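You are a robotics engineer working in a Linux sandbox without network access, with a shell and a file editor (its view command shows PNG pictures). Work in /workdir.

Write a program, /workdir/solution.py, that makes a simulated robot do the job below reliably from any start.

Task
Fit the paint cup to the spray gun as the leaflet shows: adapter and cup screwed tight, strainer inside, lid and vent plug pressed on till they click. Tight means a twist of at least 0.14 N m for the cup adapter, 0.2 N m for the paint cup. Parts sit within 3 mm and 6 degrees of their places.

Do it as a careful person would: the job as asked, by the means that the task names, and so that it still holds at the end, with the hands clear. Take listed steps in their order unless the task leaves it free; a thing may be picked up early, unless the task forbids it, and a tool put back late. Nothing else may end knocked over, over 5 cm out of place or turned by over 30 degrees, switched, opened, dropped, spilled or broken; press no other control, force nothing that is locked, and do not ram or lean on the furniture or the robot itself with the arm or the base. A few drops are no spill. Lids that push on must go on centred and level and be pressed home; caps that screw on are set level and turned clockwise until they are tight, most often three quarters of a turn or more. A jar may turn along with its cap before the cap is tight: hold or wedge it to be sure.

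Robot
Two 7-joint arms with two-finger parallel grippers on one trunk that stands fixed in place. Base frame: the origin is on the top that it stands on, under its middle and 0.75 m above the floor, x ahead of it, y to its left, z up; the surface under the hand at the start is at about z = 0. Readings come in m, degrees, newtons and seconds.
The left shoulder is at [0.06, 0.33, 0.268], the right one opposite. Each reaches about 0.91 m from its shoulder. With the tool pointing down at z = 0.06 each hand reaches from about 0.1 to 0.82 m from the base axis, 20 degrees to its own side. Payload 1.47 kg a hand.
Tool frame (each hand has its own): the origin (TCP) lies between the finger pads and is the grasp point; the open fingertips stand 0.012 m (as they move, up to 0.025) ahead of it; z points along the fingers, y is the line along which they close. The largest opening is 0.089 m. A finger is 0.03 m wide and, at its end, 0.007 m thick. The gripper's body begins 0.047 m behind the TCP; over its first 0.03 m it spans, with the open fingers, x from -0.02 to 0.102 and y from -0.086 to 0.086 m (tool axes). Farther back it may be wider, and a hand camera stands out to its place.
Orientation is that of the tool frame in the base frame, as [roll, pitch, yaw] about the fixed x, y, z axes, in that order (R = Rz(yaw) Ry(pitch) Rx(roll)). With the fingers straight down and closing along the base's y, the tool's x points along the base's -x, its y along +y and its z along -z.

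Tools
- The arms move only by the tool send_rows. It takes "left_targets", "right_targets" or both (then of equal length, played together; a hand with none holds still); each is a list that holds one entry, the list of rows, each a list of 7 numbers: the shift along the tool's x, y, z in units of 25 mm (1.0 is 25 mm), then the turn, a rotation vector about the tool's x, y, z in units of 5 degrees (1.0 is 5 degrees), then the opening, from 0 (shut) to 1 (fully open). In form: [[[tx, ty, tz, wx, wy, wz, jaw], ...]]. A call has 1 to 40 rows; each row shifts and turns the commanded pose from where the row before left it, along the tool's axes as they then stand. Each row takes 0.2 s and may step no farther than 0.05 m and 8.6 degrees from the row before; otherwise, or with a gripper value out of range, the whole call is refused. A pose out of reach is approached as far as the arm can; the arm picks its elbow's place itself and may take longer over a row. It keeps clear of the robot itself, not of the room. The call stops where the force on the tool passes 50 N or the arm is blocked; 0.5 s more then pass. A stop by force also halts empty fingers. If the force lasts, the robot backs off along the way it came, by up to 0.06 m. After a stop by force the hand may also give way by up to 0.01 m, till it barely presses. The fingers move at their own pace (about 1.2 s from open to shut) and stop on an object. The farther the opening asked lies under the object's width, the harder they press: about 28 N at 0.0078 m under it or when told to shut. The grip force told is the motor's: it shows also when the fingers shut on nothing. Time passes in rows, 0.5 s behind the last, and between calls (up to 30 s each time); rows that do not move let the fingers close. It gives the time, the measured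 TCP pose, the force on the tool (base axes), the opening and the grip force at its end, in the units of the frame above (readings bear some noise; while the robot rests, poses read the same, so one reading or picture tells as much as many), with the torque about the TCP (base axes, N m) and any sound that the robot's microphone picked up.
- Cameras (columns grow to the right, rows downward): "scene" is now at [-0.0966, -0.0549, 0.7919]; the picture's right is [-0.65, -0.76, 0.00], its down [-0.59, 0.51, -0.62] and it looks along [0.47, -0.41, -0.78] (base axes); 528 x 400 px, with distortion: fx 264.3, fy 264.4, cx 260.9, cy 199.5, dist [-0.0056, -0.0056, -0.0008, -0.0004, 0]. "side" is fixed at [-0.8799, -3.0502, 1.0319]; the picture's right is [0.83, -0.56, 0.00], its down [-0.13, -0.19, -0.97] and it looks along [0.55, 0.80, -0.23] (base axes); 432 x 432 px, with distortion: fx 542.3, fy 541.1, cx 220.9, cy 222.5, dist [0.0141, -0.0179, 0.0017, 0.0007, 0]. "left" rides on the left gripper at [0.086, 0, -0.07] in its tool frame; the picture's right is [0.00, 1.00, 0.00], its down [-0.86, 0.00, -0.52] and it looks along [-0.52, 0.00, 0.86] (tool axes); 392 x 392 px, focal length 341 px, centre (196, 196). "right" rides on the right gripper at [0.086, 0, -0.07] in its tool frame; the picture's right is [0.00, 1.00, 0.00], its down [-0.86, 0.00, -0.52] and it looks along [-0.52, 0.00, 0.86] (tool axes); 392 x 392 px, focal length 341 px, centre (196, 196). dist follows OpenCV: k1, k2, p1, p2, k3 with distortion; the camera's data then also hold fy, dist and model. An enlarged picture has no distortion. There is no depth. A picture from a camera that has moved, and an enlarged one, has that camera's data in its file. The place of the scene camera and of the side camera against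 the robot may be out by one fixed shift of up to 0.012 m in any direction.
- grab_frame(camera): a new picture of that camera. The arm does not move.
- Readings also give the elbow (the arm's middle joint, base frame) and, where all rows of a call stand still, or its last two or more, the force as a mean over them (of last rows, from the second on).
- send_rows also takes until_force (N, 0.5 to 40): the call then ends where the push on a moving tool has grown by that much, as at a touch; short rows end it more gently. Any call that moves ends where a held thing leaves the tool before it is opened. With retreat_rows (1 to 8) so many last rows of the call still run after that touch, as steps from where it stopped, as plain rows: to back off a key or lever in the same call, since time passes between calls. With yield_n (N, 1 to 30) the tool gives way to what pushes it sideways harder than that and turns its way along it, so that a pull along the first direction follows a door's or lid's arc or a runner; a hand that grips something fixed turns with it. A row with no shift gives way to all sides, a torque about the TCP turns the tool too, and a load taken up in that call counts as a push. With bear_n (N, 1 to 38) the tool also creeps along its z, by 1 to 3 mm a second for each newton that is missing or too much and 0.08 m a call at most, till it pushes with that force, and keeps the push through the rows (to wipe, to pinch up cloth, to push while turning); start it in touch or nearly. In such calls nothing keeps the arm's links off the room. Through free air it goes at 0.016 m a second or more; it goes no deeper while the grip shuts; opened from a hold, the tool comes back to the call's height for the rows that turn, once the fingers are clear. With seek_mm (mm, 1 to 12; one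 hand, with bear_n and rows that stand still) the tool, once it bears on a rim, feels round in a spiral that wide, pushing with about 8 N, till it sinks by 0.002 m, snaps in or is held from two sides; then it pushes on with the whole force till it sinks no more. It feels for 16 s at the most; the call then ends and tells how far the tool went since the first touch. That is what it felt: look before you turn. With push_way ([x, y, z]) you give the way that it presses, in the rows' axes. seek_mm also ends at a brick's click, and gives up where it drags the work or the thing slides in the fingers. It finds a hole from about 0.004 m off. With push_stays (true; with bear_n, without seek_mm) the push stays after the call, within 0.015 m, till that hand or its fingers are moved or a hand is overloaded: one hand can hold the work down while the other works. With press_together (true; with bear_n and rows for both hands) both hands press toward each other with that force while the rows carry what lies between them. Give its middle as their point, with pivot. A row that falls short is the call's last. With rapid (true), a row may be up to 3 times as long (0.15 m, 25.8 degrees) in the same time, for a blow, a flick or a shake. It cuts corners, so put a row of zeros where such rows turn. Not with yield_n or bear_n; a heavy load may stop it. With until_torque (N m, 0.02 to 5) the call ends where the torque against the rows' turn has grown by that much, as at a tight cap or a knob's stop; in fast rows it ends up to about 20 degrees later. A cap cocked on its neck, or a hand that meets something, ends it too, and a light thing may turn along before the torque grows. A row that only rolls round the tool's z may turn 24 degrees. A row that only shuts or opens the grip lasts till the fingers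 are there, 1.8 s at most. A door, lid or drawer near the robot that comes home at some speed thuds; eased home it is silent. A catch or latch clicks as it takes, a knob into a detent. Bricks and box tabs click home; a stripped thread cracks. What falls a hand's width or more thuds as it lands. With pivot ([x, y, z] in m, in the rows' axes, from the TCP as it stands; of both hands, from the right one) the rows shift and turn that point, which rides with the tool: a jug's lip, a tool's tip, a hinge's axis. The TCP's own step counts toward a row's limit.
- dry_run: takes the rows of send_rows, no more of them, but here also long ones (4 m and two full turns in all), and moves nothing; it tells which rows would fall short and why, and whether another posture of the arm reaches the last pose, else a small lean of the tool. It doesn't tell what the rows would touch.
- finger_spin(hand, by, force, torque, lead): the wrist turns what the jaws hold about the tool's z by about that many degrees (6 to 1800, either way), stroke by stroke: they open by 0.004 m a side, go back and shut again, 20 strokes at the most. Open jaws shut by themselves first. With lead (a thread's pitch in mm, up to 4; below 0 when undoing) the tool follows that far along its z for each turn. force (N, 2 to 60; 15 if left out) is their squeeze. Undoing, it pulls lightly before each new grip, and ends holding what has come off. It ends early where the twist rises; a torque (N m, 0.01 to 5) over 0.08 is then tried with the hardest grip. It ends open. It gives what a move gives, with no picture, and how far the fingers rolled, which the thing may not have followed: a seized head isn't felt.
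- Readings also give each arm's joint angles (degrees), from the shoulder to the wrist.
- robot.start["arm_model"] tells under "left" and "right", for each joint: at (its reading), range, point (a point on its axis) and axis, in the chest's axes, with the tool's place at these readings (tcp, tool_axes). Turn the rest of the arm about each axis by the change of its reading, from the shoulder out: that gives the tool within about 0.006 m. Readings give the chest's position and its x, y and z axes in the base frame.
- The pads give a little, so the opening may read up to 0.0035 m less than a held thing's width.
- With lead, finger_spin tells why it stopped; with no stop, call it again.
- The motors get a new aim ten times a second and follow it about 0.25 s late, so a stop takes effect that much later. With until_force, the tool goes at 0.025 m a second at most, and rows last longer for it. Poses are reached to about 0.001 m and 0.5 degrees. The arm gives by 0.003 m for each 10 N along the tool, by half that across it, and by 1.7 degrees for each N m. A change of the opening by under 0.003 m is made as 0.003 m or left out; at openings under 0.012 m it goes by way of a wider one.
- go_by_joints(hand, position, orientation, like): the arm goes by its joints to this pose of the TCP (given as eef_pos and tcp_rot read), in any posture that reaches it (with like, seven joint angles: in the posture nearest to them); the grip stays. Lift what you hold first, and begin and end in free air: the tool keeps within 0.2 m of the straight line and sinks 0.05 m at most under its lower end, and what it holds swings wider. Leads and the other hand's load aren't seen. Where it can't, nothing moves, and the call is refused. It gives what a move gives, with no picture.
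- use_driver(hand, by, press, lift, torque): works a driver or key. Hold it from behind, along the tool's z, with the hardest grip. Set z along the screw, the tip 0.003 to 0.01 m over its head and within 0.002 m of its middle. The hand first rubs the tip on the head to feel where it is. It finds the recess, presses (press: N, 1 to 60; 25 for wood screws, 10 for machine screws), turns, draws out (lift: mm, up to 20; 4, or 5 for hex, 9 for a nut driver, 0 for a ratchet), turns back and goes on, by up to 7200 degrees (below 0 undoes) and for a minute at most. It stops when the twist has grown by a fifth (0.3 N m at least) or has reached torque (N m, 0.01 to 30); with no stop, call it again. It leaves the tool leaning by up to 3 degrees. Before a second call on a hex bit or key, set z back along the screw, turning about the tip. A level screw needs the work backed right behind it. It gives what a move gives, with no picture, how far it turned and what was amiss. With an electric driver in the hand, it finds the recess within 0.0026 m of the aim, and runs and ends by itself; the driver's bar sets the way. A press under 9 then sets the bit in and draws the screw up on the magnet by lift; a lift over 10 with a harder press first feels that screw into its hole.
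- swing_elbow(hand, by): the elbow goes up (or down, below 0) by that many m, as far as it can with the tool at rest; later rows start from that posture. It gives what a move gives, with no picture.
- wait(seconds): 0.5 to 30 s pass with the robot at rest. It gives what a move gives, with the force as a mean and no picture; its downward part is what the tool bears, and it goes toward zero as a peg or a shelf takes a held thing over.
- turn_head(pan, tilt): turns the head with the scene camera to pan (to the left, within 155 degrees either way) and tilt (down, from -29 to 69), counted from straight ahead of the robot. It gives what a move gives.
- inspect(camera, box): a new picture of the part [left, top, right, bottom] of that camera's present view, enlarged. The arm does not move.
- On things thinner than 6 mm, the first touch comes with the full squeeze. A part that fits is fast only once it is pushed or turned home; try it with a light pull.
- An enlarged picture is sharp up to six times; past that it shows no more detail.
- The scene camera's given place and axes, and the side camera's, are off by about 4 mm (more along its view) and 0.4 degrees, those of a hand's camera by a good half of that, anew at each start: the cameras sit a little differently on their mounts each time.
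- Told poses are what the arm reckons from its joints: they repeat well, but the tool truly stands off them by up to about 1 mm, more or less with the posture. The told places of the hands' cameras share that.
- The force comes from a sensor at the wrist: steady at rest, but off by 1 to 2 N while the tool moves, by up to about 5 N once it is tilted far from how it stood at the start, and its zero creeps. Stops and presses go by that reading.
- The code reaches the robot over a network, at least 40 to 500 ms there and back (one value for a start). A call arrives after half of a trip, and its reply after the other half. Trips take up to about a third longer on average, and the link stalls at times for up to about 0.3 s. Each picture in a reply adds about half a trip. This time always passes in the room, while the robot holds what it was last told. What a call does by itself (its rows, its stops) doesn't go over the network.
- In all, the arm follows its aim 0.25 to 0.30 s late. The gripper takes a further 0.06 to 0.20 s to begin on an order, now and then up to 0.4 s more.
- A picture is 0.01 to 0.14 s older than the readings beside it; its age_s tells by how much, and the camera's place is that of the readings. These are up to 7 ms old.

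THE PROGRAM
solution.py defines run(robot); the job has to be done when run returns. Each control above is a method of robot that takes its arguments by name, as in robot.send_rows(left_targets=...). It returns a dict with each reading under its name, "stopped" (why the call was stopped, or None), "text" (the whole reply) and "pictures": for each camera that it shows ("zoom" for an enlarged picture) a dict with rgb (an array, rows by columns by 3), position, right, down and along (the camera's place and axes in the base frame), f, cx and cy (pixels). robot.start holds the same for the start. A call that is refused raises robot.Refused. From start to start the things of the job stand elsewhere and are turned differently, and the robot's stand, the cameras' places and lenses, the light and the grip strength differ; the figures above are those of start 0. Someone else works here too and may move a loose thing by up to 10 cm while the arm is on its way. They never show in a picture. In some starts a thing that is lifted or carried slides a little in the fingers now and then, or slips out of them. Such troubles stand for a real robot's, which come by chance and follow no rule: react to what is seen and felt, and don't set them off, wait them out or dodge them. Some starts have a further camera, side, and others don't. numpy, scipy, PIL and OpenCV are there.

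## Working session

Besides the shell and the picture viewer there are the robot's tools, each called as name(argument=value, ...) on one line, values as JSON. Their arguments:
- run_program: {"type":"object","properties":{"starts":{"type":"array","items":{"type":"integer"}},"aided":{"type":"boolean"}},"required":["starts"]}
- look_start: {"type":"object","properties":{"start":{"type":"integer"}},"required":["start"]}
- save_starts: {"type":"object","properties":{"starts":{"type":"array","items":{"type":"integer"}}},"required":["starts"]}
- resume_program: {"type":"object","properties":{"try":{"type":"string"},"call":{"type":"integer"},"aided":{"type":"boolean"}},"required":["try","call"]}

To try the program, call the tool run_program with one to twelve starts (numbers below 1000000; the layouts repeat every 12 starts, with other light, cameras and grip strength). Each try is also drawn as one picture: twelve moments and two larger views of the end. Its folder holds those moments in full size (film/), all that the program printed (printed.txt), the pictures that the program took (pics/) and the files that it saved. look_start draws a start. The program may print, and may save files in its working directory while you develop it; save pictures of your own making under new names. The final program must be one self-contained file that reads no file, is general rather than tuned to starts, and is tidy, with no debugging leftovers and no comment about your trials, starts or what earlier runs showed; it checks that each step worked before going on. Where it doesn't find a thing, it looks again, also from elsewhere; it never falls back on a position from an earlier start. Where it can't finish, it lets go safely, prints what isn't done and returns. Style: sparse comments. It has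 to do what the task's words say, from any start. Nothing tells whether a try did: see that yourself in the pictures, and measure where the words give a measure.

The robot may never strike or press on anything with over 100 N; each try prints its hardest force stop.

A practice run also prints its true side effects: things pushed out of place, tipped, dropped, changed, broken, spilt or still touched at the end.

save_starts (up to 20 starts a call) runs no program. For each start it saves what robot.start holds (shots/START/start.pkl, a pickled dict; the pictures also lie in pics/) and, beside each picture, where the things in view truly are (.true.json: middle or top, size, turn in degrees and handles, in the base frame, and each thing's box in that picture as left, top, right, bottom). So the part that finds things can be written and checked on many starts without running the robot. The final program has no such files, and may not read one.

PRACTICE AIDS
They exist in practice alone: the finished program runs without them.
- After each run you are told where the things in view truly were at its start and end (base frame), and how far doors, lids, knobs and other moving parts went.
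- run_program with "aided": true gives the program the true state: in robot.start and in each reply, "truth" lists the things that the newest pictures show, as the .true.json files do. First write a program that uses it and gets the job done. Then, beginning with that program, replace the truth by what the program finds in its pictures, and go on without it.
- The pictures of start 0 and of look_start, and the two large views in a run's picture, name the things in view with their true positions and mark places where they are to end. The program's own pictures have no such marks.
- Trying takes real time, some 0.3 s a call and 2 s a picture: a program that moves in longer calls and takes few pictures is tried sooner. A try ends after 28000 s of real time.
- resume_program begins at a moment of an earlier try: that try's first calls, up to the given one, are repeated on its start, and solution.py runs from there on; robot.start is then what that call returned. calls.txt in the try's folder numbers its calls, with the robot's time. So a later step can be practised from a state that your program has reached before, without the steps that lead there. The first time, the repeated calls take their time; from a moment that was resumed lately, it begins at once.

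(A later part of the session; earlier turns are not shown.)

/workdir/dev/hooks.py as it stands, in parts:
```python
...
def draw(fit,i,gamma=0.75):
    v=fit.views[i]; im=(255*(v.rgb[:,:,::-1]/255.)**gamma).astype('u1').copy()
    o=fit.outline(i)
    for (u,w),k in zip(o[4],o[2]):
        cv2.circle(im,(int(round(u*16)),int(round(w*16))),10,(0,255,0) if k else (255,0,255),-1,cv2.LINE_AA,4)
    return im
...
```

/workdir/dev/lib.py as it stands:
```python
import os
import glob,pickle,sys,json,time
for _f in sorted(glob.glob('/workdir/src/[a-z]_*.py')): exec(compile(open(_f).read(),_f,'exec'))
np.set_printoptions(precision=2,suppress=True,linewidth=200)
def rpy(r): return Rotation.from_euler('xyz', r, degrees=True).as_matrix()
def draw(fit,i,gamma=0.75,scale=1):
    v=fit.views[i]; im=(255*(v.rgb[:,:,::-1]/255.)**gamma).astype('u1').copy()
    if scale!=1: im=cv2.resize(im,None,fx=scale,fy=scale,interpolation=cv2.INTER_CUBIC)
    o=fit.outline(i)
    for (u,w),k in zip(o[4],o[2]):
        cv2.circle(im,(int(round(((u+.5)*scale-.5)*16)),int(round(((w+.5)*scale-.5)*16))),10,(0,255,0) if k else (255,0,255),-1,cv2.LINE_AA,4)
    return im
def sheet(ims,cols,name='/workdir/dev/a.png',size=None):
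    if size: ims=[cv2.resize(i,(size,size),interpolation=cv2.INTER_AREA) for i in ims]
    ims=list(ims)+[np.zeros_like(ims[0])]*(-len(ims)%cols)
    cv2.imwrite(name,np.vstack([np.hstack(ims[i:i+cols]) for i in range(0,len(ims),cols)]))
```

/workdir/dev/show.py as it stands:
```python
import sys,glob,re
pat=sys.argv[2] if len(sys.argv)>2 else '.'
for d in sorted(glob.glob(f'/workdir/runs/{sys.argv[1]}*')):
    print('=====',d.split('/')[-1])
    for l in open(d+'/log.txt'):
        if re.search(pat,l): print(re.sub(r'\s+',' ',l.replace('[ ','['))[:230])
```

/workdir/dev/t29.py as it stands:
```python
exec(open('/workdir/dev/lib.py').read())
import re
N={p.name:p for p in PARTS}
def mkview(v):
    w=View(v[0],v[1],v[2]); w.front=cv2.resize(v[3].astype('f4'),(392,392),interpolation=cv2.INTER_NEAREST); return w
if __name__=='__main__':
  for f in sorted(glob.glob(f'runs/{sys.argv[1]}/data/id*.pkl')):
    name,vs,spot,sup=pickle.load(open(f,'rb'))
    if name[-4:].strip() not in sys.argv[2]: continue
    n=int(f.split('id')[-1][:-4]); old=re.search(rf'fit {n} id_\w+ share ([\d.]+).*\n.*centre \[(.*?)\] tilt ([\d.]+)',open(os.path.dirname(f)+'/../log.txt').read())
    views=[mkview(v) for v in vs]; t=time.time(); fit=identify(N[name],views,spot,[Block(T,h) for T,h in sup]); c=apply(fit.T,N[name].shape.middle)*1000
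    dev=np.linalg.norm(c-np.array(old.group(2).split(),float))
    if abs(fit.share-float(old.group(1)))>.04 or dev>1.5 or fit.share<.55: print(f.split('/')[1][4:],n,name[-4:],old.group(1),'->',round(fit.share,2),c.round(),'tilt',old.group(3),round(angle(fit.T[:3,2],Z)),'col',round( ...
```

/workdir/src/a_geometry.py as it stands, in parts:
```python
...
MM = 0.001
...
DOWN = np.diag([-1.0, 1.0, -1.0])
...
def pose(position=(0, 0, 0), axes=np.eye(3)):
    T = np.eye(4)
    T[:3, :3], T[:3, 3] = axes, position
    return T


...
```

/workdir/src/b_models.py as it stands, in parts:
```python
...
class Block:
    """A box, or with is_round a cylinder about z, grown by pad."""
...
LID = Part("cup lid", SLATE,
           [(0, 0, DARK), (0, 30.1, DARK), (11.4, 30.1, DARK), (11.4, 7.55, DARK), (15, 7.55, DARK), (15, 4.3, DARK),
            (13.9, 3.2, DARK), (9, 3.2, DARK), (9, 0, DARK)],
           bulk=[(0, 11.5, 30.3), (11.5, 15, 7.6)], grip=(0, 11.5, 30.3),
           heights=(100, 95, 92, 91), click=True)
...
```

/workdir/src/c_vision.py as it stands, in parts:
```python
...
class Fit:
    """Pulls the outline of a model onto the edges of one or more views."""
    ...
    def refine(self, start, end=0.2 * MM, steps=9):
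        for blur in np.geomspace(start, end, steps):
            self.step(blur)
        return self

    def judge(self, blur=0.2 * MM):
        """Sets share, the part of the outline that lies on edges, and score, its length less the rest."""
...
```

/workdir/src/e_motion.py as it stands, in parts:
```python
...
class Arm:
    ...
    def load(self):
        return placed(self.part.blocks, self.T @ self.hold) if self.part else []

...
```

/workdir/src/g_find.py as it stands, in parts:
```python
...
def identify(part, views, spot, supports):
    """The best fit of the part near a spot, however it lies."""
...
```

run_program(starts=[24,25,26,27,28,29,30,31,32,33,34,35], aided=true)

```text
start 24: the program ran to its end; ended at 831 s after 409 calls; force stops 0; side effects: none; picture: runs/033_start24/film.png
truly, at the start (base frame, m): spray gun middle [0.27, -0.294, 0.098], turned -93.0 degrees; paint strainer middle [0.34, -0.196, 0.017], turned -16.0 degrees; cup adapter middle [0.192, -0.206, 0.021], turned 1.0 degrees; paint cup middle [0.289, -0.428, 0.05], turned -93.0 degrees; cup lid middle [0.211, -0.429, 0.016], turned 168.0 degrees; webcam middle [0.351, 0.108, 0.044], turned 90.0 degrees; desk calendar middle [0.565, 0.095, 0.064], turned 94.0 degrees
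truly, at the end (base frame, m): spray gun middle [0.27, -0.294, 0.098], turned -94.0 degrees; paint strainer middle [0.271, -0.279, 0.199], turned 0.0 degrees; cup adapter middle [0.271, -0.279, 0.185], turned 72.0 degrees; paint cup middle [0.271, -0.279, 0.234], turned 124.0 degrees; cup lid middle [0.271, -0.279, 0.275], turned -12.0 degrees; vent plug middle [0.271, -0.279, 0.285], turned -58.0 degrees
truly, parts that move: computer monitor power button slides from 0 (shut) to 4 (open) mm: -0 at the start, -0 to -0 on the way, -0 at the end
The adapter, strainer, cup, lid and vent plug are fitted.

start 25: the program ran to its end; ended at 1363 s after 680 calls; force stops 0; side effects: none; picture: runs/033_start25/film.png
truly, at the start (base frame, m): spray gun middle [0.299, -0.278, 0.098], turned -93.0 degrees; cup adapter middle [0.262, -0.102, 0.013], turned 51.0 degrees; paint cup middle [0.318, -0.413, 0.05], turned -93.0 degrees; cup lid middle [0.188, -0.433, 0.013], turned 64.0 degrees; purple tape roll middle [0.511, -0.432, 0.023], turned 90.0 degrees; desk calendar middle [0.565, 0.095, 0.064], turned 94.0 degrees; webcam middle [0.351, 0.108, 0.044], turned 90.0 degrees; spray gun board middle [0.269, -0.287, 0.015], turned -93.0 degrees; spray gun leaflet middle [0.649, -0.262, 0.133], turned -90.0 degrees; computer mouse middle [0.465, 0.27, 0.019], turned 170.0 degrees
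truly, at the end (base frame, m): spray gun middle [0.3, -0.276, 0.098], turned -92.0 degrees; paint strainer middle [0.3, -0.26, 0.199], turned 154.0 degrees; cup adapter middle [0.3, -0.261, 0.185], turned -75.0 degrees; paint cup middle [0.3, -0.261, 0.234], turned 29.0 degrees; cup lid middle [0.3, -0.261, 0.275], turned 127.0 degrees; vent plug middle [0.3, -0.261, 0.285], turned 117.0 degrees
Looking again: the cup adapter does not go in.
Looking again: the cup adapter does not go in.
Looking again: the vent plug slipped out of the hand.
The adapter, strainer, cup, lid and vent plug are fitted.

start 26: the program ran to its end; ended at 725 s after 414 calls; force stops 0; side effects: none; picture: runs/033_start26/film.png
truly, at the start (base frame, m): spray gun middle [0.308, -0.3, 0.098], turned -89.0 degrees; cup adapter middle [0.285, -0.195, 0.021], turned 10.0 degrees; paint cup middle [0.336, -0.432, 0.05], turned -89.0 degrees; webcam middle [0.351, 0.108, 0.044], turned 90.0 degrees; desk calendar middle [0.565, 0.095, 0.064], turned 94.0 degrees; spray gun leaflet middle [0.648, -0.25, 0.133], turned -90.0 degrees; spray gun board middle [0.278, -0.31, 0.015], turned -89.0 degrees; portable hard drive middle [0.29, 0.24, 0.011], turned 98.0 degrees
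truly, at the end (base frame, m): spray gun middle [0.308, -0.299, 0.098], turned -89.0 degrees; cup adapter middle [0.308, -0.284, 0.185], turned 107.0 degrees; paint cup middle [0.308, -0.284, 0.234], turned -123.0 degrees; cup lid middle [0.308, -0.284, 0.275], turned 116.0 degrees; vent plug middle [0.308, -0.284, 0.285], turned 86.0 degrees
truly, parts that move: computer monitor power button slides from 0 (shut) to 4 (open) mm: -0 at the start, -0 to -0 on the way, -0 at the end
The adapter, strainer, cup, lid and vent plug are fitted.

start 27: the program ran to its end; ended at 1718 s after 1072 calls; force stops 0; side effects: none; picture: runs/033_start27/film.png
truly, at the start (base frame, m): spray gun middle [0.35, -0.299, 0.098], turned -177.0 degrees; paint strainer middle [0.218, -0.215, 0.025], turned 3.0 degrees; cup adapter middle [0.345, -0.211, 0.021], turned -64.0 degrees; paint cup middle [0.325, -0.419, 0.05], turned -94.0 degrees; cup lid middle [0.18, -0.379, 0.015], turned -32.0 degrees; vent plug middle [0.293, -0.179, 0.016], turned 96.0 degrees; purple tape roll middle [0.511, -0.432, 0.023], turned 90.0 degrees; webcam middle [0.351, 0.108, 0.044], turned 90.0 degrees; desk calendar middle [0.565, 0.095, 0.064], turned 94.0 degrees; spray gun board middle [0.279, -0.292, 0.015], turned -94.0 degrees
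truly, at the end (base frame, m): spray gun middle [0.359, -0.299, 0.098], turned 174.0 degrees; cup adapter middle [0.374, -0.301, 0.185], turned -38.0 degrees; paint cup middle [0.374, -0.301, 0.234], turned 152.0 degrees; cup lid middle [0.374, -0.301, 0.276], turned 2.0 degrees; vent plug middle [0.294, -0.179, 0.016], turned 96.0 degrees
truly, parts that move: computer monitor power button slides from 0 (shut) to 4 (open) mm: -0 at the start, -0 to -0 on the way, -0 at the end
Looking again: the cup adapter does not go in.
Looking again: the cup adapter does not go in.
Looking again: the cup lid is not where it was.
Looking again: the cup lid is not to be found.
Looking again: the cup lid is not to be found.
Looking again: the cup lid is not to be found.
Looking again: the cup lid is not to be found.
Stopped, as the cup lid is not to be found. Not fitted: cup lid, vent plug.

start 28: the program ran to its end; ended at 1402 s after 856 calls; force stops 0; side effects: none; picture: runs/033_start28/film.png
truly, at the start (base frame, m): spray gun middle [0.332, -0.289, 0.098], turned -98.0 degrees; paint strainer middle [0.224, -0.234, 0.025], turned 41.0 degrees; cup adapter middle [0.283, -0.171, 0.021], turned 147.0 degrees; paint cup middle [0.284, -0.433, 0.036], turned -92.0 degrees; cup lid middle [0.181, -0.376, 0.016], turned -34.0 degrees; vent plug middle [0.196, -0.312, 0.016], turned -48.0 degrees; webcam middle [0.351, 0.108, 0.044], turned 90.0 degrees; desk calendar middle [0.565, 0.095, 0.064], turned 94.0 degrees; spray gun leaflet middle [0.648, -0.25, 0.133], turned -90.0 degrees; spray gun board middle [0.267, -0.302, 0.015], turned -90.0 degrees; portable hard drive middle [0.29, 0.24, 0.011], turned 98.0 degrees
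truly, at the end (base frame, m): spray gun middle [0.33, -0.289, 0.098], turned -100.0 degrees; cup adapter middle [0.332, -0.274, 0.185], turned 80.0 degrees; paint cup middle [0.332, -0.274, 0.234], turned 102.0 degrees; cup lid middle [0.332, -0.274, 0.275], turned -39.0 degrees; vent plug middle [0.391, 0.252, 0.008], turned 97.0 degrees
truly, parts that move: computer monitor power button slides from 0 (shut) to 4 (open) mm: -0 at the start, -0 to -0 on the way, -0 at the end
Looking again: the paint cup is not where it was.
Looking again: the vent plug slipped out of the hand.
Looking again: the vent plug cannot be taken where it lies.
Looking again: the vent plug cannot be taken where it lies.
Looking again: the vent plug cannot be taken where it lies.
Looking again: the vent plug cannot be taken where it lies.
Stopped, as the vent plug cannot be taken where it lies. Not fitted: vent plug.

start 29: the program ran to its end; ended at 956 s after 451 calls; force stops 0; side effects: none; picture: runs/033_start29/film.png
truly, at the start (base frame, m): spray gun middle [0.33, -0.271, 0.098], turned 106.0 degrees; paint strainer middle [0.175, -0.324, 0.025], turned -132.0 degrees; cup adapter middle [0.242, -0.086, 0.012], turned 109.0 degrees; paint cup middle [0.303, -0.577, 0.028], turned 92.0 degrees; cup lid middle [0.163, -0.427, 0.013], turned 19.0 degrees; vent plug middle [0.247, -0.148, 0.015], turned 128.0 degrees; desk calendar middle [0.565, 0.095, 0.064], turned 94.0 degrees; webcam middle [0.351, 0.108, 0.044], turned 90.0 degrees; spray gun leaflet middle [0.648, -0.25, 0.133], turned -90.0 degrees; computer monitor power button middle [0.491, 0.303, 0.084], slid to -0.0 (shut 0.0, open 0.004); computer mouse middle [0.465, 0.27, 0.019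], turned 170.0 degrees
truly, at the end (base frame, m): spray gun middle [0.331, -0.271, 0.098], turned 106.0 degrees; cup adapter middle [0.335, -0.285, 0.185], turned 35.0 degrees; paint cup middle [0.335, -0.285, 0.234], turned -21.0 degrees; cup lid middle [0.335, -0.285, 0.275], turned 39.0 degrees; vent plug middle [0.335, -0.285, 0.285], turned 63.0 degrees
truly, parts that move: computer monitor power button slides from 0 (shut) to 4 (open) mm: -0 at the start, -0 to -0 on the way, -0 at the end
Looking again: the paint strainer slipped out of the hand.
The adapter, strainer, cup, lid and vent plug are fitted.

start 30: the program ran to its end; ended at 719 s after 409 calls; force stops 0; side effects: none; picture: runs/033_start30/film.png
truly, at the start (base frame, m): spray gun middle [0.326, -0.292, 0.098], turned 150.0 degrees; paint strainer middle [0.249, -0.163, 0.025], turned -134.0 degrees; cup adapter middle [0.3, -0.183, 0.027], turned -86.0 degrees; paint cup middle [0.34, -0.574, 0.028], turned 95.0 degrees; cup lid middle [0.183, -0.409, 0.016], turned -149.0 degrees; webcam middle [0.351, 0.108, 0.044], turned 90.0 degrees; desk calendar middle [0.565, 0.095, 0.064], turned 94.0 degrees
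truly, at the end (base frame, m): spray gun middle [0.327, -0.291, 0.098], turned 150.0 degrees; paint strainer middle [0.34, -0.299, 0.199], turned 50.0 degrees; cup adapter middle [0.34, -0.299, 0.185], turned -172.0 degrees; paint cup middle [0.34, -0.299, 0.234], turned 115.0 degrees; cup lid middle [0.34, -0.299, 0.275], turned 22.0 degrees; vent plug middle [0.34, -0.299, 0.285], turned -41.0 degrees
Looking again: the cup lid slipped out of the hand.
The adapter, strainer, cup, lid and vent plug are fitted.

start 31: the program ran to its end; ended at 760 s after 416 calls; force stops 0; side effects: none; picture: runs/033_start31/film.png
truly, at the start (base frame, m): spray gun middle [0.312, -0.261, 0.098], turned 52.0 degrees; paint strainer middle [0.178, -0.188, 0.025], turned -24.0 degrees; cup adapter middle [0.188, -0.27, 0.021], turned -6.0 degrees; paint cup middle [0.328, -0.397, 0.05], turned -81.0 degrees; cup lid middle [0.21, -0.416, 0.016], turned 91.0 degrees; vent plug middle [0.213, -0.098, 0.007], turned -63.0 degrees; webcam middle [0.351, 0.108, 0.044], turned 90.0 degrees; purple tape roll middle [0.511, -0.432, 0.023], turned 90.0 degrees; desk calendar middle [0.565, 0.095, 0.064], turned 94.0 degrees; spray gun board middle [0.253, -0.285, 0.015], turned -81.0 degrees
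truly, at the end (base frame, m): spray gun middle [0.312, -0.262, 0.098], turned 49.0 degrees; cup adapter middle [0.302, -0.273, 0.185], turned -132.0 degrees; paint cup middle [0.302, -0.273, 0.234], turned 70.0 degrees; cup lid middle [0.302, -0.273, 0.275], turned -79.0 degrees; vent plug middle [0.302, -0.273, 0.285], turned -79.0 degrees
truly, parts that move: computer monitor power button slides from 0 (shut) to 4 (open) mm: -0 at the start, -0 to -0 on the way, -0 at the end
The adapter, strainer, cup, lid and vent plug are fitted.

start 32: the program ran to its end; ended at 1069 s after 638 calls; force stops 0; side effects: none; picture: runs/033_start32/film.png
truly, at the start (base frame, m): spray gun middle [0.2, -0.011, 0.098], turned -92.0 degrees; cup adapter middle [0.296, 0.127, 0.013], turned -11.0 degrees; paint cup middle [0.184, -0.246, 0.028], turned -94.0 degrees; cup lid middle [0.114, -0.17, 0.016], turned 93.0 degrees; purple tape roll middle [0.461, -0.182, 0.023], turned 90.0 degrees; spray gun leaflet middle [0.598, 0.0, 0.133], turned -90.0 degrees; webcam middle [0.301, 0.358, 0.044], turned 90.0 degrees; desk calendar middle [0.515, 0.345, 0.064], turned 94.0 degrees; spray gun board middle [0.17, -0.02, 0.015], turned -92.0 degrees
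truly, at the end (base frame, m): spray gun middle [0.196, -0.009, 0.098], turned -95.0 degrees; paint strainer middle [0.197, 0.005, 0.199], turned 19.0 degrees; cup adapter middle [0.198, 0.006, 0.185], turned 167.0 degrees; paint cup middle [0.198, 0.006, 0.234], turned -92.0 degrees; cup lid middle [0.198, 0.006, 0.275], turned 138.0 degrees; vent plug middle [0.198, 0.006, 0.285], turned 71.0 degrees
Looking again: the cup adapter does not go in.
Looking again: the cup adapter does not go in.
The adapter, strainer, cup, lid and vent plug are fitted.

start 33: the program ran to its end; ended at 878 s after 498 calls; force stops 0; side effects: none; picture: runs/033_start33/film.png
truly, at the start (base frame, m): spray gun middle [0.275, -0.286, 0.098], turned -97.0 degrees; cup adapter middle [0.187, -0.302, 0.021], turned -103.0 degrees; paint cup middle [0.285, -0.421, 0.05], turned -97.0 degrees; cup lid middle [0.187, -0.427, 0.016], turned -110.0 degrees; webcam middle [0.351, 0.108, 0.044], turned 90.0 degrees; desk calendar middle [0.565, 0.095, 0.064], turned 94.0 degrees; spray gun board middle [0.244, -0.292, 0.015], turned -97.0 degrees
truly, at the end (base frame, m): spray gun middle [0.272, -0.287, 0.098], turned -101.0 degrees; paint strainer middle [0.275, -0.272, 0.199], turned 42.0 degrees; cup adapter middle [0.275, -0.272, 0.185], turned 42.0 degrees; paint cup middle [0.275, -0.272, 0.234], turned 170.0 degrees; cup lid middle [0.275, -0.272, 0.275], turned -95.0 degrees; vent plug middle [0.275, -0.272, 0.285], turned 133.0 degrees
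truly, parts that move: computer monitor power button slides from 0 (shut) to 4 (open) mm: -0 at the start, -0 to -0 on the way, -0 at the end
The adapter, strainer, cup, lid and vent plug are fitted.

start 34: the program ran to its end; ended at 1379 s after 712 calls; force stops 0; side effects: none; picture: runs/033_start34/film.png
truly, at the start (base frame, m): spray gun middle [0.18, -0.06, 0.098], turned -90.0 degrees; paint strainer middle [0.082, 0.106, 0.006], turned -12.0 degrees; cup adapter middle [0.037, -0.139, 0.017], turned -164.0 degrees; paint cup middle [0.225, -0.307, 0.028], turned -96.0 degrees; cup lid middle [0.087, -0.23, 0.014], turned 149.0 degrees; spray gun leaflet middle [0.548, -0.05, 0.133], turned -90.0 degrees; purple tape roll middle [0.411, -0.232, 0.023], turned 90.0 degrees
truly, at the end (base frame, m): spray gun middle [0.181, -0.061, 0.098], turned -91.0 degrees; paint strainer middle [0.181, -0.046, 0.199], turned -79.0 degrees; cup adapter middle [0.181, -0.046, 0.185], turned 45.0 degrees; paint cup middle [0.181, -0.046, 0.234], turned 75.0 degrees; cup lid middle [0.181, -0.046, 0.275], turned -70.0 degrees; vent plug middle [0.181, -0.046, 0.285], turned 35.0 degrees
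Looking again: the cup adapter is not where it was.
Looking again: the paint strainer slipped out of the hand.
The adapter, strainer, cup, lid and vent plug are fitted.

start 35: the program ran to its end; ended at 965 s after 593 calls; force stops 0; side effects: none; picture: runs/033_start35/film.png
truly, at the start (base frame, m): spray gun middle [0.291, -0.228, 0.098], turned -147.0 degrees; paint strainer middle [0.198, -0.131, 0.025], turned -47.0 degrees; cup adapter middle [0.163, -0.174, 0.021], turned 113.0 degrees; paint cup middle [0.367, -0.497, 0.028], turned -69.0 degrees; cup lid middle [0.212, -0.411, 0.016], turned -96.0 degrees; vent plug middle [0.177, -0.35, 0.016], turned -164.0 degrees; webcam middle [0.351, 0.108, 0.044], turned 90.0 degrees; desk calendar middle [0.565, 0.095, 0.064], turned 94.0 degrees; spray gun leaflet middle [0.648, -0.25, 0.133], turned -90.0 degrees; spray gun board middle [0.225, -0.275, 0.015], turned -85.0 degrees; computer monitor power button middle [0.491, 0.303, 0.084], slid to -0.0 (shut 0.0, open 0.004); portable hard drive middle [0.29, 0.24, 0.011], turned 98.0 degrees
truly, at the end (base frame, m): spray gun middle [0.29, -0.227, 0.098], turned -149.0 degrees; paint strainer middle [0.303, -0.219, 0.199], turned 24.0 degrees; cup adapter middle [0.303, -0.22, 0.185], turned -168.0 degrees; paint cup middle [0.303, -0.22, 0.234], turned 106.0 degrees; cup lid middle [0.303, -0.22, 0.275], turned -58.0 degrees; vent plug middle [0.303, -0.22, 0.285], turned -79.0 degrees
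truly, parts that move: computer monitor power button slides from 0 (shut) to 4 (open) mm: -0 at the start, -0 to -0 on the way, -0 at the end
Looking again: the cup adapter is not where it was.
The adapter, strainer, cup, lid and vent plug are fitted.
```

```bash
cd /workdir
wc -l dev/o1.txt; grep -E 'NONE|TROUBLE|NOPUT|LOOP|Error' dev/o1.txt; python dev/show.py 033_start25 'touch|trust|TROUBLE|held|err|sight_stack|grasp [0-9]' | cut -c1-170 | sed -n '1,48p'
```

```text
296 dev/o1.txt
9 9 pter [ 142. -337.] gun [  80. -126.] NONE nopush 45s
17 5 iner [ 135. -289.] gun [ 52. 192.] NONE nopush 37s
48 0 plug [ 101. -255.] gun [ -14. -171.] NONE nopush 44s
50 2 plug [ 184. -351.] gun [  62. -124.] NONE push 148s
137 5 iner [ 125. -299.] gun [ 46. 206.] NONE nopush 33s
141 9 iner [ 113. -383.] gun [ 129. -149.] NONE nopush 36s
169 1 plug [ 135. -279.] gun [  25. -163.] NONE nopush 35s
187 7 pter [ 126. -272.] gun [-108.  138.] NONE nopush 40s
189 9 pter [ 141. -290.] gun [  34. -133.] NONE nopush 38s
257 5 iner [ 121. -244.] gun [100. 193.] rescue:2.3 TROUBLE no free way for the arm 31s
279 3  lid [ 159. -332.] gun [207.  22.] NONE push 34s
294 6 plug [ 147. -323.] gun [155. 115.] NONE nopush 30s
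===== 033_start25
[82 215s] grasp 2.82 right (np.int64(75), np.int64(180)) hold [-9.85 0. 22.54] gape 39 pick 0.44 [263.2 -102.37 31.44] z[-0.2 0.16 -0.97] [26. -15. 13. 158. 27. 44. 58.] 
[92 229s] err [0.97 0.2 -0.44] tilt 91.2 90 
[92 229s] err [-0.25 1.22 -0.71] tilt 88.9 90 
[100 243s] fit 8 held share 0.68 [0.68] [256.37 -97.16 72.79] z[0.78 -0.63 -0.03] moved [0.56 -0. -0.2 ] [0.22 -0.35 0.13] 
[100 243s] err [0.99 -0.31 0.28] tilt 91.8 92 1.1s 
[106 263s] fit 9 held share 0.64 [0.64] [299.63 -265.72 233.54] z[-0.02 0.03 1. ] moved [-0.05 0.06 -0.18] [0.05 1.8 0.03] 
[106 263s] err [0.35 -1.28 1.73] tilt 1.8 1 1.4s 
[109 270s] fit 10 sight_stack share 0.74 [0.74] [300.94 -264.14 176.44] z[0. -0. 1.] moved [1.96 1.5 0.44] [0. 0.04 -0. ] 
[110 275s] fit 11 held share 0.62 [0.62] [299.92 -265.91 231.7 ] z[-0.02 0.03 1. ] moved [0.08 -0.01 -0.13] [0.05 0.42 0.03] 
[110 275s] err [0.56 -1.37 1.89] tilt 2.3 1 1.3s 
[116 291s] fit 12 held share 0.63 [0.63] [300.31 -263.57 182.1 ] z[0.01 -0. 1. ] moved [-0.03 0.02 -0.13] [0.06 -0.43 0.03] 
[116 291s] err [1.43 -0.65 1.3 ] tilt 0.5 2 1.3s 
[118 297s] touch {} load [-0.21 0.25 -0.67] F [0.7 0. -0.8] M [-0.13 -0.11 -0.11] 
[119 303s] touch {'bear_n': 8} load [-0.09 0.04 -0.9 ] F [0.9 0.4 8.1] M [-0.23 0. -0.16] 
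[124 317s] fit 13 held share 0.64 [0.64] [301. -264.09 182.14] z[-0.01 0.01 1. ] moved [-0.34 -0.06 0.07] [0.03 1.11 0.02] 
[124 317s] err [0.85 0.1 2.33] tilt 0.9 1 1.4s 
[126 325s] touch {} load [-0.35 -0.05 -0.94] F [1.3 -0.1 -0.1] M [-0.16 -0.02 -0.09] 
[127 332s] touch {'bear_n': 8} load [-0.3 -0.11 -0.97] F [1.3 0.3 8.6] M [-0.3 -0.08 -0.1 ] 
[128 372s] touch {'bear_n': 6, 'seek_mm': 2} load [-1.04 -1.42 -1.13] F [-2.6 0. 3.2] M [-0.19 -0.09 -0.16] 
[128 372s] text: time: 241.3 | the right tool went since the first touch: [-0.0012, 0.0006, 0.0006] 
[132 381s] fit 14 held share 0.64 [0.64] [301.06 -264.33 182.24] z[-0.02 0.03 1. ] moved [-0.23 0.05 0.07] [-0.01 1.72 -0. ] 
[132 381s] err [0.75 0.09 2.43] tilt 1.9 1 1.1s 
[135 389s] touch {} load [0.04 -0.16 1.44] F [0.8 0.1 -0.5] M [-0.06 -0.06 -0.13] 
[136 401s] send_rows stopped: stopped in row 3 (right hand): it sank and bears again, or is held from two sides; the commanded pose is now t 
[136 401s] touch {'bear_n': 6, 'seek_mm': 3} load [-0.57 -1.06 -1.13] F [3.3 0.4 -1.1] M [-0.12 -0.02 -0.08] 
[136 401s] text: time: 256.8 | the right tool went since the first touch: [-0.0008, 0.0006, -0.0026] | stopped in row 3 (right hand): it sank and bears again, or is held 
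[142 413s] fit 15 held share 0.63 [0.63] [301.67 -264.48 182.33] z[-0.01 0.01 1. ] moved [-0.13 0.13 0.03] [-0.04 1.4 -0.02] 
[142 413s] err [1.46 -0.26 1.53] tilt 1.1 1 1.2s 
[145 419s] touch {} load [-0.44 -1.12 -0.89] F [0.1 -0.2 -0.1] M [-0.12 -0.13 -0.1 ] 
[146 425s] touch {'bear_n': 8} load [-0.41 -0.77 -0.92] F [-3.6 -0.4 6.4] M [-0.21 -0.17 -0.2 ] 
[147 439s] send_rows stopped: stopped in row 3 (right hand): it sank and bears again, or is held from two sides; the commanded pose is now t 
[147 439s] touch {'bear_n': 6, 'seek_mm': 4} load [-0.47 -0.5 -0.82] F [-1.9 -0.5 -1.7] M [-0.11 -0.13 -0.08] 
[147 439s] text: time: 276.9 | the right tool went since the first touch: [-0.0003, -0.0003, 0.0001] | stopped in row 3 (right hand): it sank and bears again, or is held 
[150 445s] insert TROUBLE the cup adapter does not go in 
[166 488s] fit 16 held_slid share 0.66 [0.66] [301.18 -263.82 231.18] z[-0. -0.04 1. ] moved [-0.59 -0.07 1.93] [0.02 -2.48 0. ] 
[166 488s] err [1.16 -1.41 1.37] tilt 2.1 4 1.3s 
[169 494s] fit 17 sight_stack share 0.73 [0.73] [300.1 -263.4 176.11] z[0. 0. 1.] moved [-0.28 1.32 0.11] [-0.05 0.05 0. ] 
[170 497s] fit 18 held share 0.66 [0.66] [301.06 -203.71 194.26] z[-0. -0.03 1. ] moved [0.04 0.01 0.02] [-0.02 0.23 -0.01] 
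[170 497s] err [1.05 -1.26 1.45] tilt 1.9 4 1.1s 
[174 510s] fit 19 held_slid share 0.65 [0.65] [299.96 -262.61 179.35] z[-0. 0.01 1. ] moved [-0.96 0.1 2.31] [0.01 0.5 -0. ] 
[174 510s] err [0.95 -0.38 1.55] tilt 0.8 1 1.3s 
[179 519s] fit 20 held share 0.65 [0.65] [299.43 -263.62 182.09] z[0. 0. 1.] moved [-0.04 0.02 0.02] [-0.01 -0.02 -0. ] 
[179 519s] err [0.47 -0.6 1.29] tilt 0.2 2 1.1s 
[183 527s] touch {} load [0.07 0.25 -1.32] F [1.2 -1.6 -0.8] M [-0.11 0.01 -0.25] 
[184 532s] touch {'bear_n': 8} load [0.14 0.34 -1.26] F [-0.1 -2.5 9.6] M [-0.17 0.09 -0.24] 
[190 543s] fit 21 held share 0.66 [0.66] [300.44 -263.95 181.25] z[0. 0.03 1. ] moved [-0.3 0.05 -0. ] [-0.02 1.56 -0.01] 
[190 543s] err [0.45 -0.51 1.44] tilt 1.6 0 1.2s 
```

```bash
cd /workdir && cat dev/t39.py | head -20; python - <<'E'
import glob,re
for f in sorted(glob.glob('runs/0[23][023]_start*/log.txt')):
    if not re.search('0(20|22|33)_',f): continue
    out=[]
    for l in open(f):
        if 'done insert' in l: break
        m=re.search(r'touch (\{.*\}) load \[ *(\S+) +(\S+) +(\S+) *\]',l)
        if m: out.append(('s' if 'seek' in m[1] else 'b' if 'bear' in m[1] else 't')+f'{float(m[4]):.1f}')
        if 'trust' in l: out.append('T')
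        m=re.search(r'grasp \S+ (\w)\w+ \(np.int64\((\S+)\)',l)
        if m: out.append(m[1]+m[2].rstrip('),'))
        if 'TROUBLE' in l and 'insert' in l: out.append('X')
    print(f.split('/')[1],' '.join(out)[:200])
E
```

```text
import re,sys,glob,numpy as np
np.set_printoptions(precision=1,suppress=True)
for d in sorted(glob.glob(f'/workdir/runs/{sys.argv[1]}*')):
    full=open(d+'/full.txt').read().split('--- ')[1:]; C={int(c.split()[0]):c for c in full}
    def rd(n,k,side): return np.array(re.search(side+'_'+k+r': \[(.*?)\]',C[n]).group(1).split(','),float)
    print('==',d[-7:]); seq=[]
    for l in open(d+'/log.txt'):
        m=re.match(r'\[(\d+) .*touch (\{.*?\}) load \[(.*?)\]',l)
        if m:
            n=int(m.group(1)); side='left' if 'left_targets' in C[n][:80] else 'right'; w=np.array(m.group(3).split(),float)
            if w[2]<-50: continue
            if not seq or n!=seq[-1][0]+1: k=n-1; base=rd(k,'ft_force',side)
            seq.append((n,'S' if 'seek' in m.group(2) else '',w[2],rd(n,'ft_force',side)-base,rd(n,'eef_pos',side)*1000))
        if 'done insert' in l:
            if len(seq)>1: print(' | '.join(f"{s[1]}{s[2]:.1f} F{s[3]} {(s[4]-seq[-1][4])[:2]}" for s in seq))
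            seq=[]
020_start0 l90 t-3.6
020_start1 r75 t-2.5
020_start10 r150 t-149.5 l75 t-2.4
020_start11 
020_start2 r60 t-2.0
020_start3 r90 t-3.1
020_start4 r90 t-1.9
020_start5 r75 t-2.2
020_start7 
020_start8 r90 t-5.1
020_start9 r-30 r-30 r60 r90 r60 r60
022_start12 r75 t-2.7
022_start13 r75 t-2.0
022_start14 r60 l90 t-1.8
022_start15 r60 t-2.2
022_start16 r60 t-2.2
022_start17 r90 t-2.8
022_start18 r0 t-3.0
022_start19 t-160.6 l90 t-3.6
022_start20 r75 t-1.3 t-1.3 t-1.7
022_start21 l-105 t-163.4 l90 t-2.9
022_start22 r-120 t-163.0 l90 t-2.9
022_start23 l90 t-163.5 r60 t-1.9
033_start24 l90 t-2.3
033_start25 r75 t-0.7 b-0.9 t-0.9 b-1.0 s-1.1 t1.4 s-1.1 t-0.9 b-0.9 s-0.8 X t-1.3 b-1.3 t-1.3 b-1.3 s-1.5 t-1.3 b-1.4 s-1.5 t0.2 b-1.4 s-1.3 X t-168.6 l60 t-2.8
033_start26 r60 t-1.8
033_start27 r60 t-0.9 b-0.9 t-0.9 b-1.0 s-0.9 t-1.0 b-1.1 s-1.0 t2.5 s-1.1 X t-0.6 b-0.7 t-0.7 b-0.8 s-0.8 t-0.6 b-0.7 s-0.5 t2.5 s-1.0 X t-157.0 r90 t-2.3
033_start28 r60 t0.6 t-1.4 b-1.4 s-1.6
033_start29 r90 t-3.0
033_start30 r0 t-2.7
033_start31 t-162.6 r90 t-2.7
033_start32 r75 t-0.9 b-1.0 t-0.6 b-0.7 s-0.8 t-0.6 b-0.8 s1.1 T t-0.2 b-0.3 s-1.1 X t-0.8 b-1.0 t-0.9 b-1.0 s-0.7 t-0.6 b-0.8 s-0.5 t-0.4 b-0.5 s0.2 X t-163.8 l60 t-2.6
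033_start33 l-105 t-164.2 l90 t-2.8
033_start34 r-120 r-120 t-163.7 l90 t-3.1
033_start35 l90 t-163.6 l90 t-163.3 r90 t-3.2
```

```bash
cd /workdir && python dev/show.py 033_start27 '.' | awk '/done fasten paint cup/{f=1} f' | grep -v -E 'saved|board|gun |put |vantage|route' | cut -c1-190 | head -42
```

```text
[420 1149s] == done fasten paint cup 
[420 1149s] grasp None 0.1s 
[420 1151s] grasp 2.49 right (np.int64(135), np.int64(210)) hold [4.33 0. 10.14] gape 75 pick 0.49 [178.16 -381.1 33.27] z[-0.38 0.38 -0.84] [-52. -24. 18. 164. 12. 72. -14.] 1.3s 
[427 1158s] fit 56 <genexpr> share 0.77 [0.77] [179.27 -380.45 20.78] z[0.26 -0.02 -0.97] moved [1.72 -1.51 -1.69] [-0.37 0.12 -0.64] 
[427 1158s] err [2.22 -1.63 -1.47] tilt 164.9 15 
[427 1158s] fit 57 <genexpr> share 0.73 [0.73] [182.19 -380.7 9.73] z[-0.26 0.02 0.97] moved [1.68 -1.45 -1.63] [-0.38 0.16 -0.67] 
[427 1158s] err [1.25 -1.51 1.97] tilt 15.1 15 
[439 1172s] fit 58 held share 0.90 [0.9] [190.7 -393.24 76.75] z[0.25 -0.03 -0.97] moved [1.67 0.02 0.03] [-0. 0.46 0.05] 
[439 1172s] err [2.61 -1.47 -2.5 ] tilt 165.2 13 0.5s 
[439 1172s] == done pick cup lid 
[446 1188s] touch {} load [-0.45 0.4 112.59] F [0. 1.2 0.5] M [-0.14 -0.07 0.11] 
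[449 1192s] == done lay 
[449 1192s] grasp 4.45 right (np.int64(90), np.int64(50)) hold [-5.75 0. 4.21] gape 75 pick 0.37 [370.61 -298.05 282.84] z[0.64 -0.77 0. ] [45. -31. 12. 160. -75. 99. -51.] 0.9s 
[451 1195s] joint miss [-6.3 -0.26 6.18 0.11 0.15 -0.15 -0.09] 
[461 1202s] fit 59 <genexpr> share 0.32 [0.32] [374.21 -300.64 289.1 ] z[-0.01 0.03 -1. ] moved [0.81 0.83 0.51] [1.5 0.57 -0.02] 
[461 1202s] err [0.13 0.55 5.6 ] tilt 178.4 0 
[461 1202s] fit 60 <genexpr> share 0.32 [0.32] [374.07 -300.33 277.62] z[0.01 -0.03 1. ] moved [0.85 0.75 0.53] [1.6 0.65 -0.01] 
[461 1202s] err [0.17 0.47 9.11] tilt 1.7 0 
[462 1203s] pick TROUBLE the cup lid is not where it was 
[462 1203s] fetch TROUBLE the cup lid is not where it was 
[473 1215s] joint miss [-7.11 3.09 2.19 0.75 1.86 -3.8 -4.02] 
[485 1233s] fit 61 id_lid share 0.27 [0.28 0.27] [487.55 -457.92 24.56] z[0.54 0.68 0.5 ] moved [-1.84 -4.25 0.41] [-6.06 9.22 -5.9 ] 
[485 1233s] colour 0.84970325 spot [495.3 -424.77 14. ] centre [491.63 -452.85 28.29] tilt 60.2 3.2s 
[506 1260s] fit 62 id_lid share 0.31 [0.43 0.2 ] [597.35 -432.61 29.5 ] z[0.98 -0.03 0.17] moved [5.19 -0.55 0.69] [0.01 -9.89 -1.58] 
[506 1260s] colour 1.0 spot [597.8 -429.77 14. ] centre [604.73 -432.81 30.79] tilt 80.1 3.3s 
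[506 1260s] face TROUBLE no place to look from 
[510 1269s] joint miss [6.46 6.71 -0.43 -0.63 -3.88 -7.75 -2.17] 
[511 1270s] joint miss [31.31 21.5 -4.74 -1.17 -17.62 -29.6 -4.64] 
[511 1270s] follow TROUBLE the right arm left its way (None) 
[537 1297s] joint miss [-21.26 0.27 21.17 -0.12 0.36 -0.02 -0.4 ] 
[541 1305s] fit 63 id_lid share 0.19 [0.22 0.15] [324.75 -266.52 51.44] z[0.43 -0.34 -0.84] moved [0.2 0.13 -0.3 ] [8.34 25.78 0.14] 
[541 1305s] colour 0.9871681 spot [310.3 -274.77 14. ] centre [327.99 -269.07 45.17] tilt 146.7 3.1s 
[544 1311s] joint miss [13.8 0.3 -13.96 -0. 0.4 -0.16 -0.34] 
[551 1323s] fit 64 id_lid share 0.36 [0.17 0.56] [411.09 -275.21 50.56] z[-0.87 0.08 -0.49] moved [7.93 2.01 1.48] [-7.76 14.04 16.26] 
[551 1323s] colour 1.0 spot [397.8 -274.77 14. ] centre [404.57 -274.59 46.91] tilt 119.1 3.2s 
[567 1348s] fit 65 id_lid share 0.28 [0.31 0.24] [329.05 -344.17 50.25] z[-0.23 -0.95 -0.21] moved [-0.27 0.38 1.08] [9.62 4.78 0.03] 
[567 1348s] colour 0.9672725 spot [302.8 -334.77 14. ] centre [327.35 -351.3 48.68] tilt 102.1 3.0s 
[579 1360s] face TROUBLE no place to look from 
[584 1365s] joint miss [6.72 0.15 -6.47 -0.08 -0.84 0.16 0.37] 
[597 1386s] fit 66 id_lid share 0.42 [0.32 0.53] [517.94 160.95 29.35] z[1. 0.06 -0.03] moved [0.88 1.14 -1.01] [0. 1.94 3.19] 
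[597 1386s] colour 0.65379834 spot [525.3 177.73 14. ] centre [525.43 161.37 29.09] tilt 91.9 2.9s 
[618 1416s] fit 67 id_lid share 0.37 [0.25 0.5 0.58 0.22] [517.44 173.41 31.57] z[1. 0.07 0. ] moved [-0.51 -2.37 1.49] [0.01 -0.1 3.76] 
```

```bash
cd /workdir && python dev/show.py 033_start27 'id_lid|colour' | cut -c1-190 | head -6; cat dev/t46.py; cat dev/sheet.py; ls runs/033_start27/fits | head -8; python dev/sheet.py 033_start27 4 56 58
```

```text
===== 033_start27
[40 53s] colour 0.9129329 spot [345.67 -214.03 18.4 ] centre [345.17 -211.86 18.87] tilt 91.6 4.3s 
[48 89s] colour 0.8790496 spot [215.67 -219.03 11.5 ] centre [218.18 -215.01 26.09] tilt 0.4 3.8s 
[55 128s] colour 0.9458969 spot [325.18 -421.29 58.05] centre [324.5 -418.96 50.74] tilt 0.2 5.1s 
[62 167s] fit 4 id_lid share 0.86 [0.89 0.83] [177.53 -379. 20.06] z[0.26 -0.02 -0.97] moved [0.06 0.02 0.19] [-0.02 0.07 0. ] 
[62 167s] colour 0.99544954 spot [180.67 -381.53 14. ] centre [179.49 -379.12 12.82] tilt 164.8 4.6s 
exec(open('/workdir/dev/t29.py').read().split("if __name__")[0])
import multiprocessing as mp
cv2.setNumThreads(1)
def one(f):
    name,vs,spot,sup=pickle.load(open(f,'rb'))
    n=int(f.split('id')[-1][:-4]); old=re.search(rf'fit {n} id_\w+ share ([\d.]+).*\n.*centre \[(.*?)\] tilt ([\d.]+)',open(os.path.dirname(f)+'/../log.txt').read())
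    views=[mkview(v) for v in vs]; t=time.time(); fit=identify(N[name],views,spot,[Block(T,h) for T,h in sup]); c=apply(fit.T,N[name].shape.middle)*1000
    dev=np.linalg.norm(c-np.array(old.group(2).split(),float)); tl=angle(fit.T[:3,2],Z)
    if fit.share>.38 and (abs(fit.share-float(old.group(1)))>.05 or dev>1.5 or abs(tl-float(old.group(3)))>3 or fit.share<N[name].sure): print(f.split('/')[1],n,name[-4:],old.group(1),'->',round(fit.share,2),round(dev,1),'tilt',old.group(3),round(tl),'col',round(colouring(N[name],fit.T,views),2),f'{time.time()-t:.1f}s',flush=True)
with mp.Pool(2) as p: p.map(one,sorted(glob.glob(f'runs/{sys.argv[1]}/data/id*.pkl')))
import cv2,glob,sys,numpy as np
d=sys.argv[1]; d=sorted(glob.glob(f'/workdir/runs/{d}*'))[-1] if '/' not in d else d
ims=[]
for n in sys.argv[2:]:
    f=(glob.glob(f'{d}/fits/{int(n):02d}_*') if n.isdigit() else glob.glob(f'{d}/{n}'))[0]; im=cv2.imread(f)
    if n.isdigit(): parts=np.hsplit(im,im.shape[1]//392)
    else: parts=[cv2.resize(im,(392,392),interpolation=cv2.INTER_AREA)]
    for p in parts:
        p=p.copy(); cv2.putText(p,n[-14:],(4,16),0,.55,(0,0,255),1); ims.append(p)
c=min(4,len(ims)); ims+=[ims[0]*0]*(-len(ims)%c)
cv2.imwrite('/workdir/dev/a.png',np.vstack([np.hstack(ims[i:i+c]) for i in range(0,len(ims),c)]))
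01_id_pter.jpg
02_id_iner.jpg
03_id_cup.jpg
04_id_lid.jpg
05_id_plug.jpg
06_<genexpr>.jpg
07_<genexpr>.jpg
08_held.jpg
```

View /workdir/dev/a.png

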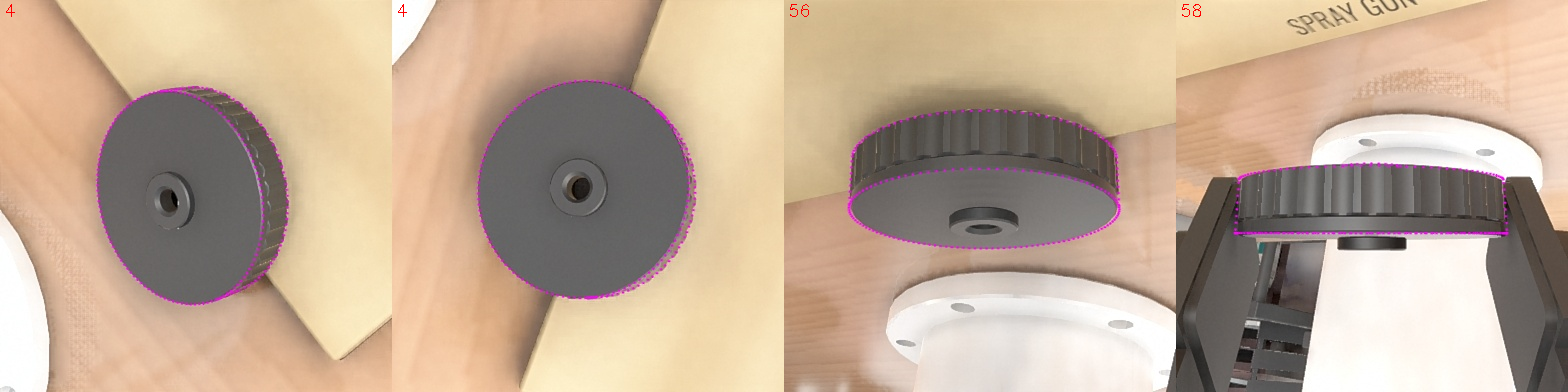

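```bash
cd /workdir && export OMP_NUM_THREADS=1; grep -h -B1 -E 'colour.*tilt (1[0-9][0-9])' runs/0[23]*/log.txt | grep -E 'id_lid share 0.[6-9]' | cut -c1-120; grep -l -E 'id_lid share 0.[6-9].*z\[.* -(0.9|1\.)[0-9 ]*\] moved' runs/*/log.txt; cat > dev/t51.py <<'E'
exec(open('/workdir/dev/t29.py').read().split("if __name__")[0])
name,vs,spot,sup=pickle.load(open('runs/033_start27/data/id04.pkl','rb')); views=[mkview(v) for v in vs]; part=LID
fit=identify(part,views,spot,[Block(T,h) for T,h in sup]); print(fit.share,fit.score,fit.length,fit.T[:3,2])
f2=Fit(part.shape,views,fit.T@pose(2*part.grip.mean()*Z,DOWN),[4*MM]*3+[20]*3).refine(MM).judge(); print(f2.share,f2.score,f2.length,f2.T[:3,2])
sheet([draw(f2,0,.5,2),draw(f2,1,.5,2)],2)
E
python dev/t51.py
```

```text
[62 167s] fit 4 id_lid share 0.86 [0.89 0.83] [ 177.53 -379.     20.06] z[ 0.26 -0.02 -0.97] moved [0.06 0.02 0.19] [-0.
runs/033_start27/log.txt
0.8621500342122046 0.23002485312752516 0.4491356768514174 [ 0.26 -0.02 -0.97]
0.8311307445009202 0.2714044111639086 0.5640970015630726 [-0.26  0.02  0.96]
```

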